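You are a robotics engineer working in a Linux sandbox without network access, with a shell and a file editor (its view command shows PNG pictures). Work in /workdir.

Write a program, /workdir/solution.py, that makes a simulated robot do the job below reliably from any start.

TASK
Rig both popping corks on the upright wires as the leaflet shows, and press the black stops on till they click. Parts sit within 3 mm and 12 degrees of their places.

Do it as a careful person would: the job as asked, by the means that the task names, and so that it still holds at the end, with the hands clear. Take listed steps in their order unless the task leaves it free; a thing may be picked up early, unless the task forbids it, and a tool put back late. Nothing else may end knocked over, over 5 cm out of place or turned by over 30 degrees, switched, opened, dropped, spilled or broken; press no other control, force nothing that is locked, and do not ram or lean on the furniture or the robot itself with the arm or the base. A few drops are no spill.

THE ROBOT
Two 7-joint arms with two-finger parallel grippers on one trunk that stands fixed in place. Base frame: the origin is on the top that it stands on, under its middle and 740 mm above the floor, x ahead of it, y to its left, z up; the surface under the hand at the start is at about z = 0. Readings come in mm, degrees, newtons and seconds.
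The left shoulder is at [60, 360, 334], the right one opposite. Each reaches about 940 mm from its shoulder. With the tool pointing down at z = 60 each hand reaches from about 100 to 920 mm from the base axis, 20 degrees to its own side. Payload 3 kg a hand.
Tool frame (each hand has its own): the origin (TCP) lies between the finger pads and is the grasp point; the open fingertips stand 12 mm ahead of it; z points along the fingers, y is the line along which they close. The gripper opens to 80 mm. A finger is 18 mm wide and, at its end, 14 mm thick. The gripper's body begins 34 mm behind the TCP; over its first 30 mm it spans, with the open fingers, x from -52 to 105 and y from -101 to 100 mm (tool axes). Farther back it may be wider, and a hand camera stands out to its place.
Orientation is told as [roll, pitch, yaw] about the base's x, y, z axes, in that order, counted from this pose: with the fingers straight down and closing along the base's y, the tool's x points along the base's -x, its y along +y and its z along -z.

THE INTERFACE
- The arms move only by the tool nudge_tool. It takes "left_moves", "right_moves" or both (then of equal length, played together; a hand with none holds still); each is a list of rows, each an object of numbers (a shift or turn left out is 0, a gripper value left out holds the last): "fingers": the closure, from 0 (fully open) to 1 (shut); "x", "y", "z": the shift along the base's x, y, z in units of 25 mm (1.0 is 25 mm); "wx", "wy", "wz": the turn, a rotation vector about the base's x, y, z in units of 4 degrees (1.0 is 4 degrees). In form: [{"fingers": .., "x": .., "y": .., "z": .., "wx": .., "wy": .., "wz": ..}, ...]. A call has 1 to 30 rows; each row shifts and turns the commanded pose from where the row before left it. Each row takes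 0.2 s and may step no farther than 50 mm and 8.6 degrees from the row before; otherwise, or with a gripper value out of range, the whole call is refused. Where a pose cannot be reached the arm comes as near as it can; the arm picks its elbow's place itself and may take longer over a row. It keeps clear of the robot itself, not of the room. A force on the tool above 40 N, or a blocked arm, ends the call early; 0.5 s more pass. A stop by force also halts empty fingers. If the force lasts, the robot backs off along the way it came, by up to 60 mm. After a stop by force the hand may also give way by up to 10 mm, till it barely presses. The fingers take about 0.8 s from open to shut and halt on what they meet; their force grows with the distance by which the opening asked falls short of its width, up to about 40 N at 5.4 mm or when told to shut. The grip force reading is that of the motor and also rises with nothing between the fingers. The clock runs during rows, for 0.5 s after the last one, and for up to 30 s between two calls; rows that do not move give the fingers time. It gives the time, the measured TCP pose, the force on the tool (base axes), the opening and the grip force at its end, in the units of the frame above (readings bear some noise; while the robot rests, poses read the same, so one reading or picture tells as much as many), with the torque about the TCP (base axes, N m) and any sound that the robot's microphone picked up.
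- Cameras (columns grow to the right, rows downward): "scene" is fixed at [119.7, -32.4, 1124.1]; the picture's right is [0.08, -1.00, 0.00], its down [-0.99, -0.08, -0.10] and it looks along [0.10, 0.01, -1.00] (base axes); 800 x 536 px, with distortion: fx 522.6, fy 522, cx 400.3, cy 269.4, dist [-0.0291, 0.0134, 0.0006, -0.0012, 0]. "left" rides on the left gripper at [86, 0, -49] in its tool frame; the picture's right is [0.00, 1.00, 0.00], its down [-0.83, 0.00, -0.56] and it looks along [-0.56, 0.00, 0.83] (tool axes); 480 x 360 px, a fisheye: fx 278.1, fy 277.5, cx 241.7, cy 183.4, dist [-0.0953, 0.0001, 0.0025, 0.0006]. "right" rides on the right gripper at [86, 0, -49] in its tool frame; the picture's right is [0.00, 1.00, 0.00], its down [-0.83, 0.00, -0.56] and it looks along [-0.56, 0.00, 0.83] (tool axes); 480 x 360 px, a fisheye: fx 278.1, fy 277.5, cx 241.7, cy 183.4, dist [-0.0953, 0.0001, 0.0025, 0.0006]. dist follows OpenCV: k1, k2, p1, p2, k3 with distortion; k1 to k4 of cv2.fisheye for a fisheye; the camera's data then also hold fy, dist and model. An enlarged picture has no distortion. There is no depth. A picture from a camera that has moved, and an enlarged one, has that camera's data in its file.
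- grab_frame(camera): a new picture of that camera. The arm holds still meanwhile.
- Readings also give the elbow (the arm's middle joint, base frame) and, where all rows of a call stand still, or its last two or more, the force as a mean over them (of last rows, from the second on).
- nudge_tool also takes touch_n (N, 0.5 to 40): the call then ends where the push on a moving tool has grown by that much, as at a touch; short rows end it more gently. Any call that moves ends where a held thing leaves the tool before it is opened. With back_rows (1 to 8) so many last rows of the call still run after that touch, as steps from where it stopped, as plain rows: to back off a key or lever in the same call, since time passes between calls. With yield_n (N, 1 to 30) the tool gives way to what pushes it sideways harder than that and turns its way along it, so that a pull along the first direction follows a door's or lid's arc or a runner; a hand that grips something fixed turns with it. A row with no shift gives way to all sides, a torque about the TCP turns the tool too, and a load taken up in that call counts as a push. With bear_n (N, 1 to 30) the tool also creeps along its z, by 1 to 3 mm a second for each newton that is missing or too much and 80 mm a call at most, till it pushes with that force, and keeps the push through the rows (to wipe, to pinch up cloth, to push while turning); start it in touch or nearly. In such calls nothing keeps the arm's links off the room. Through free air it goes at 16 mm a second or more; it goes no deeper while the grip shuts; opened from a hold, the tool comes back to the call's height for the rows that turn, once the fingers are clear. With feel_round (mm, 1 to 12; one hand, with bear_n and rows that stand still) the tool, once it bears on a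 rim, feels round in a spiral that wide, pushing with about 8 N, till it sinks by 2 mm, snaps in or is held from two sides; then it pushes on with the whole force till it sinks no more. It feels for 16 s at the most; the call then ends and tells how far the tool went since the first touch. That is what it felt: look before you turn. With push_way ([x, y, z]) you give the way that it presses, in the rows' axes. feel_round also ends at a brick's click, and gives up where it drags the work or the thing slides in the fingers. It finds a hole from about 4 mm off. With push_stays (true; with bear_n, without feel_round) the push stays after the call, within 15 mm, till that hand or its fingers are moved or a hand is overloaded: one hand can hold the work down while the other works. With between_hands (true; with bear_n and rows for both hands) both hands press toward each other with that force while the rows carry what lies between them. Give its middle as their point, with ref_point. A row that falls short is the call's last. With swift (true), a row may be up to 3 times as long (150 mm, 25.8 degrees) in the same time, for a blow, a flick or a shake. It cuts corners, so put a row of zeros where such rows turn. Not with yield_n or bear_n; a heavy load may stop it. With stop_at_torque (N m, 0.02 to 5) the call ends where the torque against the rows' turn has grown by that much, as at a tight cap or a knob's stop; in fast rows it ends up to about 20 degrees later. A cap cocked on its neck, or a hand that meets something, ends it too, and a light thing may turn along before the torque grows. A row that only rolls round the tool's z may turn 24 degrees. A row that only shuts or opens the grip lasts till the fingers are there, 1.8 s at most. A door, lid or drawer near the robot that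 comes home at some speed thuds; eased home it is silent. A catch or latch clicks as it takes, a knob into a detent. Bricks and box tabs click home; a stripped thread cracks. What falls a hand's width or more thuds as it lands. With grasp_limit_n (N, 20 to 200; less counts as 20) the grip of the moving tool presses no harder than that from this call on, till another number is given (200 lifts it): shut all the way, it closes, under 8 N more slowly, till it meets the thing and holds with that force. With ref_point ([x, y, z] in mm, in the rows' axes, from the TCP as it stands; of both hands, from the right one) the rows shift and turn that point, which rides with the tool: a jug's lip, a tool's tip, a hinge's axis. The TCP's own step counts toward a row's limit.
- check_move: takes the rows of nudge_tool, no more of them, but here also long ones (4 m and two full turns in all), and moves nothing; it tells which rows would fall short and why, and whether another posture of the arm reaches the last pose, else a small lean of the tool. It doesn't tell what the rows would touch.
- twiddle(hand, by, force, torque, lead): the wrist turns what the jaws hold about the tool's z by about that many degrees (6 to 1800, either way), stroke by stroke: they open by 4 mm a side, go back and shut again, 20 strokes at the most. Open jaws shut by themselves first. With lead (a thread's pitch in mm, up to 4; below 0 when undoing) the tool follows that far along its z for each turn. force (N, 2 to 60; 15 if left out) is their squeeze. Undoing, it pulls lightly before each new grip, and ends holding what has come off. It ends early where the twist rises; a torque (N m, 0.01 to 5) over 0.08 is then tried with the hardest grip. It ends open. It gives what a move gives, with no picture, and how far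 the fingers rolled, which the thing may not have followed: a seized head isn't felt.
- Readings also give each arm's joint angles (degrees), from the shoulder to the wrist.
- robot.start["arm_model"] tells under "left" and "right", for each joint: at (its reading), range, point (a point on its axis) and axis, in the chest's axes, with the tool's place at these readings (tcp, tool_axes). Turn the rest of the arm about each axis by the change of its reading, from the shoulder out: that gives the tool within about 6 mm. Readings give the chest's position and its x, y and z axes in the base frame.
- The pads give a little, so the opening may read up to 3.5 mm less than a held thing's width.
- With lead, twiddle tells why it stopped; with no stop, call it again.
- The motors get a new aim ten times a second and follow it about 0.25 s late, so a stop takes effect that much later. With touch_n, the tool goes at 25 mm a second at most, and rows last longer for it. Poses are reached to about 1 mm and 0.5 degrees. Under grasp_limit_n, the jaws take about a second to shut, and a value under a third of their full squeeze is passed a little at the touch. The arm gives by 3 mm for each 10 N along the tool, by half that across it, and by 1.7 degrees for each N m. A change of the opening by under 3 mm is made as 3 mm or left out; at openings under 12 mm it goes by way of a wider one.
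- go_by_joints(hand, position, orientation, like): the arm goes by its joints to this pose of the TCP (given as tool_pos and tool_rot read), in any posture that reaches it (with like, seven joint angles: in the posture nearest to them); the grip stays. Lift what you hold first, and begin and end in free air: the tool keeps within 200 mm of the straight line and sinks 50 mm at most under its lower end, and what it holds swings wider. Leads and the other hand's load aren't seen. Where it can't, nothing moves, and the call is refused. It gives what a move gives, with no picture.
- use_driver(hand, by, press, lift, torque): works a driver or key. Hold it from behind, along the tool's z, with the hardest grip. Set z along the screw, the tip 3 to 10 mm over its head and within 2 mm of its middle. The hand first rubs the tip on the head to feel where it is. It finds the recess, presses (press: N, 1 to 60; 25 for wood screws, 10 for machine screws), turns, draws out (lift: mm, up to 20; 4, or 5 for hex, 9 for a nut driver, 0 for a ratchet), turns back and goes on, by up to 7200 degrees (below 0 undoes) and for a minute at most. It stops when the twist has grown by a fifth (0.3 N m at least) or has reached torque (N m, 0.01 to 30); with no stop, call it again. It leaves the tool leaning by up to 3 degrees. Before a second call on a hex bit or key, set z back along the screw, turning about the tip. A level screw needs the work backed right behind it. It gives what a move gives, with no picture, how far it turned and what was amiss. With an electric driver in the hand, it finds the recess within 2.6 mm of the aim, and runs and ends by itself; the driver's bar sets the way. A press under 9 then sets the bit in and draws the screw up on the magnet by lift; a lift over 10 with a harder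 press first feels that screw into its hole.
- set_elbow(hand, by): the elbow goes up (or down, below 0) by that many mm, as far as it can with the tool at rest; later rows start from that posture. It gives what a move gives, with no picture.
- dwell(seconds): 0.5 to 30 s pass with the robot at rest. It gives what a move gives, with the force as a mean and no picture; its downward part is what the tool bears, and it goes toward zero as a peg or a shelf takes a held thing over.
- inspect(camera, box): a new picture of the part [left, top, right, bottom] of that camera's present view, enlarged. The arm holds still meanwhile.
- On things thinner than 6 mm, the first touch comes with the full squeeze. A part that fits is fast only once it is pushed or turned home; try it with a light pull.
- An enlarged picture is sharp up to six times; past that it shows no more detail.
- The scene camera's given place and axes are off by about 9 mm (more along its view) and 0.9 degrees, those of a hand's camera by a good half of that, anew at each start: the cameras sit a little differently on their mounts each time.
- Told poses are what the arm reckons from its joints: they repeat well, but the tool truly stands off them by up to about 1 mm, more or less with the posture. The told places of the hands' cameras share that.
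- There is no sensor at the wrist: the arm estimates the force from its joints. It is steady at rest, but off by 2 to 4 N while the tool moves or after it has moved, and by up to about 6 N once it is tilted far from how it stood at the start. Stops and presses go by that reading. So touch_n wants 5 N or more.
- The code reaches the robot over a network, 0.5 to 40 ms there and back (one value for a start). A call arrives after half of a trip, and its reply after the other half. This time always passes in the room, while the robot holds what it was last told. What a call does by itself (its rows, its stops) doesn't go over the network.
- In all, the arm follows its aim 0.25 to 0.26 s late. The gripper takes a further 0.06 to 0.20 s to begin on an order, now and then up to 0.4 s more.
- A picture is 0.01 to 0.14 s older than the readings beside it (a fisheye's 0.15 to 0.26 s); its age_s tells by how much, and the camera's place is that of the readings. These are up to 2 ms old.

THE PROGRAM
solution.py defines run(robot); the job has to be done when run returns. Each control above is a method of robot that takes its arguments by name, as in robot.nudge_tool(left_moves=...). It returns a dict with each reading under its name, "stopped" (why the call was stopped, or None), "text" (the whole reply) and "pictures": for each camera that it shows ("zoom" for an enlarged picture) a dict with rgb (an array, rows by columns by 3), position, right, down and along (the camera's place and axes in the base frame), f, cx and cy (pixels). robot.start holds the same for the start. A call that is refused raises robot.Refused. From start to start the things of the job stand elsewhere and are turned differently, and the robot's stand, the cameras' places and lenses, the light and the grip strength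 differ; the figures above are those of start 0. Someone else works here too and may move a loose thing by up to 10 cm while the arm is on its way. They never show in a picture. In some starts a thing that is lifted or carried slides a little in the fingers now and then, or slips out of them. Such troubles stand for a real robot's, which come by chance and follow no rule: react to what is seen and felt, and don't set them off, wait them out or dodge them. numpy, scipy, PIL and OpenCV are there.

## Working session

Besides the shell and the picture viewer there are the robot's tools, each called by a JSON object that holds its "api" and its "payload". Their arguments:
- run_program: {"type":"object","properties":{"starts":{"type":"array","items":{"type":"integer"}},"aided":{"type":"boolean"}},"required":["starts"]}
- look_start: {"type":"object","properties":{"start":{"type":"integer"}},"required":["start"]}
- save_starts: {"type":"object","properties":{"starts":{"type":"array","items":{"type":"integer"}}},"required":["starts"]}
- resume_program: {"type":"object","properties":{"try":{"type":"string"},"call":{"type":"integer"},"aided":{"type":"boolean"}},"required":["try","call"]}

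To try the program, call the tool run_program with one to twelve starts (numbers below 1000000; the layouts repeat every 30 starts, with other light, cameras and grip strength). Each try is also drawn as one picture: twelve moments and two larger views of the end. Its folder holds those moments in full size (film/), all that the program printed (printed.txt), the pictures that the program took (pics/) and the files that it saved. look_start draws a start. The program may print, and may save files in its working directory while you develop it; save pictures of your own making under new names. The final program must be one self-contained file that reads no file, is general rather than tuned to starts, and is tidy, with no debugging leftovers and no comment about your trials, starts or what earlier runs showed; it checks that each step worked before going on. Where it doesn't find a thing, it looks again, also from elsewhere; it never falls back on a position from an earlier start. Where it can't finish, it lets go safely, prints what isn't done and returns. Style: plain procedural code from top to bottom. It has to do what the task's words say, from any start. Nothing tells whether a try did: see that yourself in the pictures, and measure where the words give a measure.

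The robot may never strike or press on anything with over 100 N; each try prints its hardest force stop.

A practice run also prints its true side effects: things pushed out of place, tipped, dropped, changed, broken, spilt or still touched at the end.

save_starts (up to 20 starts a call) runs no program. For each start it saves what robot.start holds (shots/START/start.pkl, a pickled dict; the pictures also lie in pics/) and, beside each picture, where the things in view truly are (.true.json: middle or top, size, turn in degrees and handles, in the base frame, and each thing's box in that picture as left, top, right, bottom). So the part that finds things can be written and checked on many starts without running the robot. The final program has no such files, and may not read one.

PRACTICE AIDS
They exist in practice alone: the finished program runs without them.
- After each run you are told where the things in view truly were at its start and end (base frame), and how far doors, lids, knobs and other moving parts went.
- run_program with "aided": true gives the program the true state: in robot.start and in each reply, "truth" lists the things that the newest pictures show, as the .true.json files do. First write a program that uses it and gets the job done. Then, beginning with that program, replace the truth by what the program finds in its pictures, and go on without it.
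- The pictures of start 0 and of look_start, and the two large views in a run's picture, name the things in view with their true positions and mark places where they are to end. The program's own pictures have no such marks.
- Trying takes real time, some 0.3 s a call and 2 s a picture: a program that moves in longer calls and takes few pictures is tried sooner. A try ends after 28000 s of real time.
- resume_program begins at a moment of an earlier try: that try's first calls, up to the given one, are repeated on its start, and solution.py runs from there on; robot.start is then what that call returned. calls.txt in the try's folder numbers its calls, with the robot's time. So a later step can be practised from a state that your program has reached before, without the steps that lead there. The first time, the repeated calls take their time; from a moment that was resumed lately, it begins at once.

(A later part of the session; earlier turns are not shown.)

{"api": "run_program", "payload": {"starts": [4024,4054,4082,4130,4151,4187,4225,4239,4274,4313,4347,4350]}}

```text
start 4024: the program ran to its end; ended at 786 s after 551 calls; force stops 0; side effects: none; picture: runs/044_start4024/film.png
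truly, at the start (base frame, mm): egg weight middle [210.0, 235.0, 21.0], turned -63.0 degrees; brass bead middle [191.0, -111.0, 7.0], turned -106.0 degrees; orange popping cork middle [475.0, -274.0, 43.0], turned 90.0 degrees; red bead middle [175.0, -260.0, 7.0], turned -173.0 degrees; egg weight middle [468.0, -17.0, 11.0], turned -121.0 degrees; brass bead middle [321.0, 154.0, 17.0], turned -3.0 degrees; green popping cork middle [441.0, 196.0, 33.0], turned 37.0 degrees; blue bead middle [258.0, 146.0, 17.0], turned 55.0 degrees; line stop middle [458.0, -324.0, 17.0], turned -112.0 degrees; line stop middle [201.0, -341.0, 7.0], turned -7.0 degrees; cork leaflet middle [617.0, -17.0, 133.0], turned -95.0 degrees; bead peg board middle [384.0, -272.0, 9.0], turned -89.0 degrees
truly, at the end (base frame, mm): egg weight middle [390.0, -10.0, 61.0], turned -59.0 degrees; brass bead middle [390.0, -109.0, 79.0], turned -126.0 degrees; orange popping cork middle [391.0, -10.0, 118.0], turned 85.0 degrees; red bead middle [390.0, -10.0, 158.0], turned 179.0 degrees; egg weight middle [390.0, -109.0, 61.0], turned -127.0 degrees; brass bead middle [391.0, -10.0, 79.0], turned 11.0 degrees; green popping cork middle [390.0, -111.0, 118.0], turned 70.0 degrees; blue bead middle [390.0, -110.0, 158.0], turned 75.0 degrees; line stop middle [390.0, -10.0, 193.0], turned 64.0 degrees; line stop middle [390.0, -110.0, 193.0], turned -49.0 degrees; bead peg board middle [384.0, -272.0, 9.0], turned -89.0 degrees
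The black stop: it is no longer in its place.
The black stop: it has to be taken anew to reach the wire.
The wire by the orange dot is rigged.
The wire by the green dot is rigged.

start 4054: the program ran to its end; ended at 728 s after 517 calls; force stops 0; side effects: none; picture: runs/044_start4054/film.png
truly, at the start (base frame, mm): egg weight middle [210.0, 235.0, 21.0], turned -63.0 degrees; brass bead middle [191.0, -111.0, 7.0], turned -106.0 degrees; orange popping cork middle [475.0, -274.0, 43.0], turned 90.0 degrees; red bead middle [175.0, -260.0, 7.0], turned -173.0 degrees; egg weight middle [468.0, -17.0, 11.0], turned -121.0 degrees; brass bead middle [321.0, 154.0, 17.0], turned -3.0 degrees; green popping cork middle [441.0, 196.0, 33.0], turned 37.0 degrees; blue bead middle [258.0, 146.0, 17.0], turned 55.0 degrees; line stop middle [458.0, -324.0, 17.0], turned -112.0 degrees; line stop middle [201.0, -341.0, 7.0], turned -7.0 degrees; cork leaflet middle [617.0, -17.0, 133.0], turned -95.0 degrees; bead peg board middle [384.0, -272.0, 9.0], turned -89.0 degrees
truly, at the end (base frame, mm): egg weight middle [389.0, -10.0, 61.0], turned -45.0 degrees; brass bead middle [389.0, -110.0, 79.0], turned -113.0 degrees; orange popping cork middle [390.0, -10.0, 118.0], turned 85.0 degrees; red bead middle [390.0, -10.0, 158.0], turned 179.0 degrees; egg weight middle [390.0, -110.0, 61.0], turned -127.0 degrees; brass bead middle [390.0, -10.0, 79.0], turned 4.0 degrees; green popping cork middle [391.0, -110.0, 118.0], turned 42.0 degrees; blue bead middle [390.0, -111.0, 158.0], turned 74.0 degrees; line stop middle [390.0, -10.0, 193.0], turned 101.0 degrees; line stop middle [390.0, -110.0, 193.0], turned 135.0 degrees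; bead peg board middle [383.0, -272.0, 9.0], turned -89.0 degrees
The brass bead: it is no longer in its place.
The wire by the orange dot is rigged.
The wire by the green dot is rigged.

start 4082: the program ran to its end; ended at 731 s after 522 calls; force stops 0; side effects: none; picture: runs/044_start4082/film.png
truly, at the start (base frame, mm): egg weight middle [456.0, -82.0, 11.0], turned -60.0 degrees; brass bead middle [449.0, -175.0, 7.0], turned 8.0 degrees; orange popping cork middle [236.0, -201.0, 43.0], turned -34.0 degrees; red bead middle [498.0, -41.0, 7.0], turned -103.0 degrees; egg weight middle [383.0, 180.0, 21.0], turned 109.0 degrees; brass bead middle [305.0, -62.0, 7.0], turned -69.0 degrees; green popping cork middle [350.0, 341.0, 33.0], turned -111.0 degrees; blue bead middle [434.0, 173.0, 17.0], turned -82.0 degrees; line stop middle [291.0, -400.0, 7.0], turned 13.0 degrees; line stop middle [452.0, -418.0, 7.0], turned -114.0 degrees; cork leaflet middle [657.0, -193.0, 133.0], turned -80.0 degrees; cork peg board middle [473.0, 159.0, 9.0], turned -91.0 degrees; bead peg board middle [320.0, -271.0, 9.0], turned -91.0 degrees
truly, at the end (base frame, mm): egg weight middle [391.0, -110.0, 61.0], turned -51.0 degrees; brass bead middle [391.0, -110.0, 79.0], turned -1.0 degrees; orange popping cork middle [390.0, -9.0, 118.0], turned -37.0 degrees; red bead middle [390.0, -11.0, 158.0], turned 123.0 degrees; egg weight middle [390.0, -11.0, 61.0], turned 98.0 degrees; brass bead middle [390.0, -10.0, 79.0], turned -67.0 degrees; green popping cork middle [390.0, -111.0, 118.0], turned -107.0 degrees; blue bead middle [390.0, -110.0, 158.0], turned -84.0 degrees; line stop middle [390.0, -10.0, 193.0], turned 30.0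 degrees; line stop middle [390.0, -110.0, 193.0], turned -44.0 degrees; bead peg board middle [320.0, -271.0, 9.0], turned -91.0 degrees
The wire by the orange dot is rigged.
The wire by the green dot is rigged.

start 4130: the program ran to its end; ended at 729 s after 516 calls; force stops 0; side effects: none; picture: runs/044_start4130/film.png
truly, at the start (base frame, mm): egg weight middle [200.0, 244.0, 11.0], turned 41.0 degrees; brass bead middle [226.0, -163.0, 7.0], turned -86.0 degrees; orange popping cork middle [424.0, -236.0, 33.0], turned -146.0 degrees; red bead middle [478.0, -450.0, 7.0], turned 22.0 degrees; egg weight middle [462.0, 4.0, 11.0], turned -3.0 degrees; brass bead middle [412.0, 0.0, 7.0], turned -58.0 degrees; green popping cork middle [249.0, -29.0, 33.0], turned 94.0 degrees; blue bead middle [324.0, 125.0, 17.0], turned 150.0 degrees; line stop middle [457.0, -176.0, 7.0], turned 152.0 degrees; line stop middle [400.0, -332.0, 17.0], turned 127.0 degrees; cork leaflet middle [628.0, -140.0, 133.0], turned -95.0 degrees
truly, at the end (base frame, mm): egg weight middle [340.0, -60.0, 61.0], turned 53.0 degrees; brass bead middle [341.0, -160.0, 79.0], turned -168.0 degrees; orange popping cork middle [340.0, -59.0, 118.0], turned -151.0 degrees; red bead middle [340.0, -59.0, 158.0], turned 52.0 degrees; egg weight middle [340.0, -160.0, 61.0], turned 7.0 degrees; brass bead middle [340.0, -60.0, 79.0], turned -52.0 degrees; green popping cork middle [340.0, -160.0, 118.0], turned 21.0 degrees; blue bead middle [340.0, -160.0, 158.0], turned 133.0 degrees; line stop middle [340.0, -60.0, 193.0], turned 15.0 degrees; line stop middle [340.0, -160.0, 193.0], turned -60.0 degrees; bead peg board middle [322.0, -362.0, 9.0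], turned -90.0 degrees
The blue bead: it is no longer in its place.
The wire by the orange dot is rigged.
The wire by the green dot is rigged.

start 4151: the program ran to its end; ended at 841 s after 585 calls; force stops 0; side effects: none; picture: runs/044_start4151/film.png
truly, at the start (base frame, mm): egg weight middle [381.0, 214.0, 21.0], turned -115.0 degrees; brass bead middle [274.0, -114.0, 7.0], turned -129.0 degrees; orange popping cork middle [392.0, -214.0, 43.0], turned 96.0 degrees; red bead middle [267.0, -155.0, 17.0], turned -113.0 degrees; egg weight middle [220.0, -24.0, 11.0], turned -115.0 degrees; brass bead middle [272.0, 195.0, 17.0], turned -144.0 degrees; green popping cork middle [316.0, 424.0, 33.0], turned 101.0 degrees; blue bead middle [383.0, 270.0, 17.0], turned -97.0 degrees; line stop middle [493.0, -89.0, 7.0], turned -142.0 degrees; line stop middle [403.0, 55.0, 7.0], turned 93.0 degrees; cork leaflet middle [635.0, 19.0, 133.0], turned -91.0 degrees; bead peg board middle [313.0, -223.0, 9.0], turned -87.0 degrees
truly, at the end (base frame, mm): egg weight middle [340.0, 89.0, 61.0], turned -113.0 degrees; brass bead middle [340.0, -10.0, 79.0], turned -144.0 degrees; orange popping cork middle [340.0, 91.0, 118.0], turned 87.0 degrees; red bead middle [340.0, 90.0, 158.0], turned -117.0 degrees; egg weight middle [340.0, -10.0, 61.0], turned -131.0 degrees; brass bead middle [340.0, 89.0, 79.0], turned -168.0 degrees; green popping cork middle [340.0, -10.0, 118.0], turned 110.0 degrees; blue bead middle [340.0, -10.0, 158.0], turned -89.0 degrees; line stop middle [340.0, -10.0, 193.0], turned 15.0 degrees; line stop middle [340.0, 90.0, 193.0], turned 154.0 degrees
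The egg weight: it is no longer in its place.
The black stop: it has to be taken anew to reach the wire.
The black stop: it has to be taken anew to reach the wire.
The black stop: as the arm stands now, it would touch something.
The wire by the orange dot is rigged.
The wire by the green dot is rigged.

start 4187: the program ran to its end; ended at 799 s after 584 calls; force stops 0; side effects: none; picture: runs/044_start4187/film.png
truly, at the start (base frame, mm): egg weight middle [188.0, 80.0, 11.0], turned 142.0 degrees; brass bead middle [150.0, -267.0, 7.0], turned -27.0 degrees; orange popping cork middle [328.0, -162.0, 43.0], turned 170.0 degrees; red bead middle [368.0, -26.0, 7.0], turned 126.0 degrees; egg weight middle [229.0, 333.0, 21.0], turned -32.0 degrees; brass bead middle [183.0, 401.0, 7.0], turned -119.0 degrees; green popping cork middle [374.0, 322.0, 43.0], turned 142.0 degrees; blue bead middle [141.0, 220.0, 7.0], turned 128.0 degrees; line stop middle [128.0, -131.0, 7.0], turned -75.0 degrees; line stop middle [141.0, 61.0, 7.0], turned 26.0 degrees; cork leaflet middle [539.0, 54.0, 133.0], turned -80.0 degrees; cork peg board middle [280.0, 275.0, 9.0], turned -90.0 degrees
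truly, at the end (base frame, mm): egg weight middle [290.0, -10.0, 61.0], turned 144.0 degrees; brass bead middle [290.0, -10.0, 79.0], turned -132.0 degrees; orange popping cork middle [289.0, 89.0, 118.0], turned 164.0 degrees; red bead middle [290.0, 90.0, 158.0], turned 129.0 degrees; egg weight middle [290.0, 90.0, 61.0], turned -52.0 degrees; brass bead middle [290.0, 90.0, 79.0], turned -119.0 degrees; green popping cork middle [291.0, -10.0, 118.0], turned 151.0 degrees; blue bead middle [290.0, -10.0, 158.0], turned 138.0 degrees; line stop middle [290.0, -10.0, 193.0], turned 109.0 degrees; line stop middle [290.0, 90.0, 193.0], turned -14.0 degrees; cork peg board middle [280.0, 275.0, 9.0], turned -90.0 degrees
The black stop: it slipped out of the fingers.
The wire by the orange dot is rigged.
The wire by the green dot is rigged.

start 4225: the program ran to its end; ended at 883 s after 631 calls; force stops 0; side effects: none; picture: runs/044_start4225/film.png
truly, at the start (base frame, mm): egg weight middle [324.0, 242.0, 21.0], turned 121.0 degrees; brass bead middle [495.0, -212.0, 7.0], turned -176.0 degrees; orange popping cork middle [294.0, 63.0, 33.0], turned -170.0 degrees; red bead middle [487.0, -103.0, 7.0], turned -94.0 degrees; egg weight middle [461.0, 236.0, 11.0], turned 131.0 degrees; brass bead middle [451.0, 83.0, 7.0], turned 55.0 degrees; green popping cork middle [253.0, 159.0, 33.0], turned -63.0 degrees; blue bead middle [517.0, 143.0, 7.0], turned 7.0 degrees; line stop middle [273.0, -223.0, 17.0], turned -118.0 degrees; line stop middle [346.0, -288.0, 17.0], turned -121.0 degrees; cork leaflet middle [679.0, -35.0, 133.0], turned -92.0 degrees
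truly, at the end (base frame, mm): egg weight middle [390.0, 90.0, 61.0], turned 91.0 degrees; brass bead middle [390.0, -10.0, 79.0], turned 131.0 degrees; orange popping cork middle [391.0, 91.0, 118.0], turned -170.0 degrees; red bead middle [390.0, 90.0, 158.0], turned -98.0 degrees; egg weight middle [390.0, -10.0, 61.0], turned 140.0 degrees; brass bead middle [390.0, 90.0, 79.0], turned 7.0 degrees; green popping cork middle [390.0, -9.0, 118.0], turned -60.0 degrees; blue bead middle [390.0, -10.0, 158.0], turned 8.0 degrees; line stop middle [390.0, 90.0, 193.0], turned 90.0 degrees; line stop middle [390.0, -10.0, 193.0], turned -19.0 degrees; cork peg board middle [332.0, 310.0, 9.0], turned -88.0 degrees
The brass bead: it slipped out of the fingers.
The black stop: it has to be taken anew to reach the wire.
The black stop: as the arm stands now, it would touch something.
The wire by the orange dot is rigged.
The wire by the green dot is rigged.

start 4239: the program ran to its end; ended at 765 s after 537 calls; force stops 0; side effects: none; picture: runs/044_start4239/film.png
truly, at the start (base frame, mm): egg weight middle [172.0, 20.0, 11.0], turned 19.0 degrees; brass bead middle [304.0, -31.0, 7.0], turned 77.0 degrees; orange popping cork middle [295.0, -217.0, 43.0], turned 134.0 degrees; red bead middle [503.0, 32.0, 7.0], turned -110.0 degrees; egg weight middle [467.0, 162.0, 11.0], turned -94.0 degrees; brass bead middle [223.0, 62.0, 7.0], turned -134.0 degrees; green popping cork middle [189.0, 192.0, 18.0], turned -125.0 degrees; blue bead middle [306.0, 125.0, 7.0], turned -24.0 degrees; line stop middle [395.0, -152.0, 17.0], turned -32.0 degrees; line stop middle [478.0, 88.0, 7.0], turned -15.0 degrees; cork leaflet middle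 [655.0, -34.0, 133.0], turned -92.0 degrees; cork peg board middle [343.0, 314.0, 9.0], turned -97.0 degrees
truly, at the end (base frame, mm): egg weight middle [390.0, -10.0, 61.0], turned 22.0 degrees; brass bead middle [390.0, -10.0, 79.0], turned 78.0 degrees; orange popping cork middle [390.0, 91.0, 118.0], turned 128.0 degrees; red bead middle [391.0, 90.0, 158.0], turned -105.0 degrees; egg weight middle [390.0, 91.0, 61.0], turned 142.0 degrees; brass bead middle [390.0, 90.0, 79.0], turned -127.0 degrees; green popping cork middle [391.0, -10.0, 118.0], turned -75.0 degrees; blue bead middle [390.0, -10.0, 158.0], turned -8.0 degrees; line stop middle [390.0, -10.0, 193.0], turned -83.0 degrees; line stop middle [390.0, 90.0, 193.0], turned 104.0 degrees; cork peg board middle [343.0, 314.0, 9.0], turned -97.0 degrees
The egg weight: it is no longer in its place.
The blue bead: it has to be taken anew to reach the wire.
The wire by the orange dot is rigged.
The wire by the green dot is rigged.

start 4274: the program ran to its end; ended at 785 s after 549 calls; force stops 0; side effects: none; picture: runs/044_start4274/film.png
truly, at the start (base frame, mm): egg weight middle [474.0, -91.0, 11.0], turned -4.0 degrees; brass bead middle [226.0, -121.0, 7.0], turned 129.0 degrees; orange popping cork middle [338.0, -383.0, 43.0], turned -32.0 degrees; red bead middle [207.0, -179.0, 7.0], turned -81.0 degrees; egg weight middle [258.0, 185.0, 11.0], turned 172.0 degrees; brass bead middle [522.0, -188.0, 7.0], turned -154.0 degrees; green popping cork middle [433.0, 130.0, 43.0], turned 145.0 degrees; blue bead middle [149.0, 33.0, 7.0], turned -109.0 degrees; line stop middle [217.0, -278.0, 7.0], turned 59.0 degrees; line stop middle [306.0, -117.0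, 7.0], turned -114.0 degrees; bead peg board middle [416.0, -374.0, 9.0], turned -104.0 degrees; cork leaflet middle [653.0, -124.0, 133.0], turned -90.0 degrees; cork peg board middle [403.0, 105.0, 9.0], turned -82.0 degrees
truly, at the end (base frame, mm): egg weight middle [390.0, -159.0, 61.0], turned -9.0 degrees; brass bead middle [390.0, -60.0, 79.0], turned 128.0 degrees; orange popping cork middle [390.0, -61.0, 118.0], turned -36.0 degrees; red bead middle [390.0, -59.0, 158.0], turned -91.0 degrees; egg weight middle [390.0, -59.0, 61.0], turned 178.0 degrees; brass bead middle [390.0, -160.0, 79.0], turned 166.0 degrees; green popping cork middle [390.0, -161.0, 118.0], turned 142.0 degrees; blue bead middle [391.0, -160.0, 158.0], turned -104.0 degrees; line stop middle [390.0, -160.0, 193.0], turned 118.0 degrees; line stop middle [390.0, -60.0, 193.0], turned 88.0 degrees; bead peg board middle [416.0, -374.0, 9.0], turned -104.0 degrees
The brass bead: it didn't come between the fingers.
The black stop: it has to be taken anew to reach the wire.
The wire by the orange dot is rigged.
The wire by the green dot is rigged.

start 4313: the program ran to its end; ended at 738 s after 501 calls; force stops 0; side effects: none; picture: runs/044_start4313/film.png
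truly, at the start (base frame, mm): egg weight middle [284.0, -132.0, 11.0], turned -17.0 degrees; brass bead middle [268.0, -82.0, 7.0], turned 43.0 degrees; orange popping cork middle [244.0, -185.0, 33.0], turned 145.0 degrees; red bead middle [141.0, -184.0, 7.0], turned 116.0 degrees; egg weight middle [510.0, -48.0, 11.0], turned 134.0 degrees; brass bead middle [194.0, -46.0, 7.0], turned -34.0 degrees; green popping cork middle [222.0, 83.0, 43.0], turned -69.0 degrees; blue bead middle [294.0, 52.0, 17.0], turned 129.0 degrees; line stop middle [323.0, -460.0, 7.0], turned -52.0 degrees; line stop middle [327.0, -319.0, 17.0], turned 76.0 degrees; cork leaflet middle [643.0, -142.0, 133.0], turned -92.0 degrees; bead peg board middle [371.0, -308.0, 9.0], turned -86.0 degrees
truly, at the end (base frame, mm): egg weight middle [390.0, -110.0, 61.0], turned -107.0 degrees; brass bead middle [390.0, -109.0, 79.0], turned 41.0 degrees; orange popping cork middle [390.0, -10.0, 118.0], turned 104.0 degrees; red bead middle [391.0, -10.0, 158.0], turned 115.0 degrees; egg weight middle [390.0, -10.0, 61.0], turned 13.0 degrees; green popping cork middle [389.0, -110.0, 118.0], turned -62.0 degrees; blue bead middle [390.0, -109.0, 158.0], turned 139.0 degrees; line stop middle [390.0, -110.0, 193.0], turned -45.0 degrees; line stop middle [390.0, -10.0, 193.0], turned -15.0 degrees; bead peg board middle [371.0, -308.0, 9.0], turned -86.0 degrees
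The wire by the orange dot is rigged.
The wire by the green dot is rigged.

start 4347: the program ran to its end; ended at 727 s after 514 calls; force stops 0; side effects: none; picture: runs/044_start4347/film.png
truly, at the start (base frame, mm): egg weight middle [473.0, -51.0, 11.0], turned 9.0 degrees; brass bead middle [545.0, -282.0, 7.0], turned 85.0 degrees; orange popping cork middle [247.0, -78.0, 33.0], turned -112.0 degrees; red bead middle [568.0, -383.0, 7.0], turned -125.0 degrees; egg weight middle [233.0, 109.0, 11.0], turned 11.0 degrees; brass bead middle [535.0, -26.0, 7.0], turned 163.0 degrees; green popping cork middle [311.0, 3.0, 33.0], turned -105.0 degrees; blue bead middle [333.0, -196.0, 7.0], turned -166.0 degrees; line stop middle [276.0, -187.0, 7.0], turned -117.0 degrees; line stop middle [410.0, -366.0, 17.0], turned 159.0 degrees; cork leaflet middle [680.0, -59.0, 133.0], turned -88.0 degrees; bead peg board middle [362.0, -336.0, 9.0], turned -94.0 degrees
truly, at the end (base frame, mm): egg weight middle [390.0, -110.0, 61.0], turned 2.0 degrees; brass bead middle [390.0, -110.0, 79.0], turned 83.0 degrees; orange popping cork middle [390.0, -10.0, 118.0], turned -106.0 degrees; red bead middle [390.0, -10.0, 158.0], turned -132.0 degrees; egg weight middle [391.0, -10.0, 61.0], turned 10.0 degrees; brass bead middle [390.0, -10.0, 79.0], turned 159.0 degrees; green popping cork middle [389.0, -111.0, 118.0], turned 158.0 degrees; blue bead middle [390.0, -110.0, 158.0], turned -109.0 degrees; line stop middle [390.0, -10.0, 193.0], turned 105.0 degrees; line stop middle [390.0, -110.0, 193.0], turned -45.0 degrees; bead peg board middle [362.0, -336.0, 9.0], turned -94.0 degrees
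The egg weight: it is no longer in its place.
The wire by the orange dot is rigged.
The wire by the green dot is rigged.

start 4350: the program ran to its end; ended at 717 s after 510 calls; force stops 0; side effects: none; picture: runs/044_start4350/film.png
truly, at the start (base frame, mm): egg weight middle [254.0, 246.0, 11.0], turned -106.0 degrees; brass bead middle [362.0, -431.0, 7.0], turned 117.0 degrees; orange popping cork middle [546.0, -227.0, 33.0], turned 45.0 degrees; red bead middle [165.0, -229.0, 7.0], turned 94.0 degrees; egg weight middle [514.0, 166.0, 11.0], turned 99.0 degrees; brass bead middle [330.0, -109.0, 7.0], turned -175.0 degrees; green popping cork middle [137.0, 75.0, 33.0], turned 79.0 degrees; blue bead middle [205.0, 235.0, 7.0], turned 49.0 degrees; line stop middle [249.0, 18.0, 7.0], turned 19.0 degrees; line stop middle [520.0, -141.0, 7.0], turned 87.0 degrees; cork leaflet middle [669.0, 81.0, 133.0], turned -85.0 degrees; cork peg board middle [380.0, 225.0, 9.0], turned -90.0 degrees; bead peg board middle [380.0, -245.0, 9.0], turned -90.0 degrees
truly, at the end (base frame, mm): egg weight middle [390.0, 41.0, 61.0], turned -94.0 degrees; brass bead middle [390.0, -60.0, 79.0], turned 117.0 degrees; orange popping cork middle [390.0, 39.0, 118.0], turned 41.0 degrees; red bead middle [390.0, 40.0, 158.0], turned 84.0 degrees; egg weight middle [390.0, -60.0, 61.0], turned 100.0 degrees; brass bead middle [390.0, 41.0, 79.0], turned -171.0 degrees; green popping cork middle [390.0, -60.0, 118.0], turned 85.0 degrees; blue bead middle [390.0, -60.0, 158.0], turned 51.0 degrees; line stop middle [390.0, 40.0, 193.0], turned 61.0 degrees; line stop middle [390.0, -60.0, 193.0], turned -108.0 degrees; bead peg board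 middle [380.0, -245.0, 9.0], turned -90.0 degrees
The wire by the orange dot is rigged.
The wire by the green dot is rigged.
```

```bash
cd /workdir && python - <<'EOF'
from PIL import Image, ImageDraw
import glob
S=[4024,4054,4082,4130,4151,4187,4225,4239,4274,4313,4347,4350]
m=Image.new('RGB',(3*520,4*325))
for k,s in enumerate(S):
    b=Image.open(sorted(glob.glob(f'runs/044_start{s}/film/*.png'))[-1]).convert('RGB').resize((520,325),Image.LANCZOS)
    ImageDraw.Draw(b).text((4,4),str(s),fill=(255,255,0)); m.paste(b,(k%3*520,k//3*325))
m.save('v/ends044.png')
EOF
cp solution.py solution_044.py.bak; md5sum solution.py runs/044_start4350/solution.py; grep -n -i "truth\|open(\|pickle\|start [0-9]\|debug" solution.py; grep -n "print(" solution.py; cat runs/044_start*/printed.txt | sort | uniq -c | sort -rn
```

```text
e2ec6f9b822c542fb865108352005c16  solution.py
e2ec6f9b822c542fb865108352005c16  runs/044_start4350/solution.py
1245:            print(f'Looking around: {trouble}.')
1541:            print(f'The {kind}: {trouble}.')
1562:            print(f'Making room: {trouble}.')
1572:        print(f"The hands couldn't be taken clear: {trouble}.")
1576:        print(f'The wire by the {dot} dot {state}.')
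1589:        print(f'Giving up: {trouble}.')
     12 The wire by the orange dot is rigged.
     12 The wire by the green dot is rigged.
      5 The black stop: it has to be taken anew to reach the wire.
      3 The egg weight: it is no longer in its place.
      2 The black stop: as the arm stands now, it would touch something.
      1 The brass bead: it slipped out of the fingers.
      1 The brass bead: it is no longer in its place.
      1 The brass bead: it didn't come between the fingers.
      1 The blue bead: it is no longer in its place.
      1 The blue bead: it has to be taken anew to reach the wire.
      1 The black stop: it slipped out of the fingers.
      1 The black stop: it is no longer in its place.
```

View /workdir/v/ends044.png

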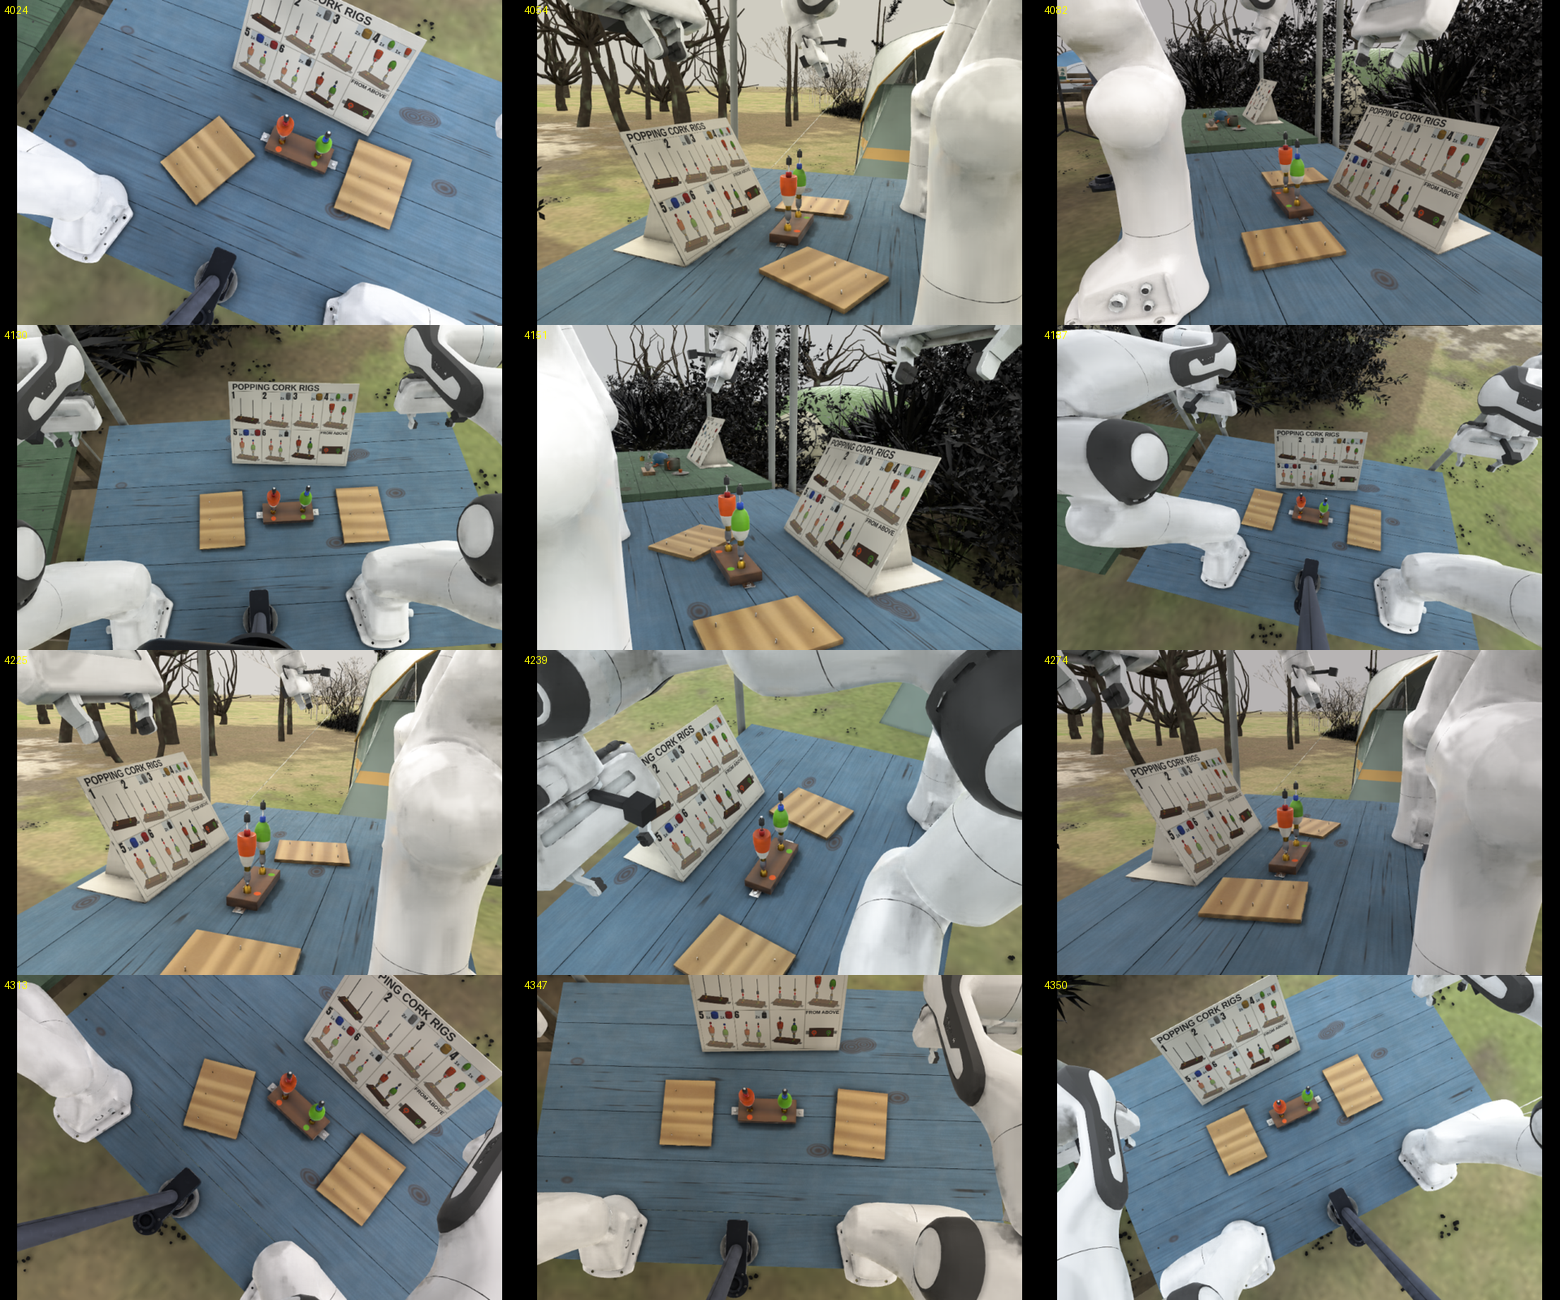

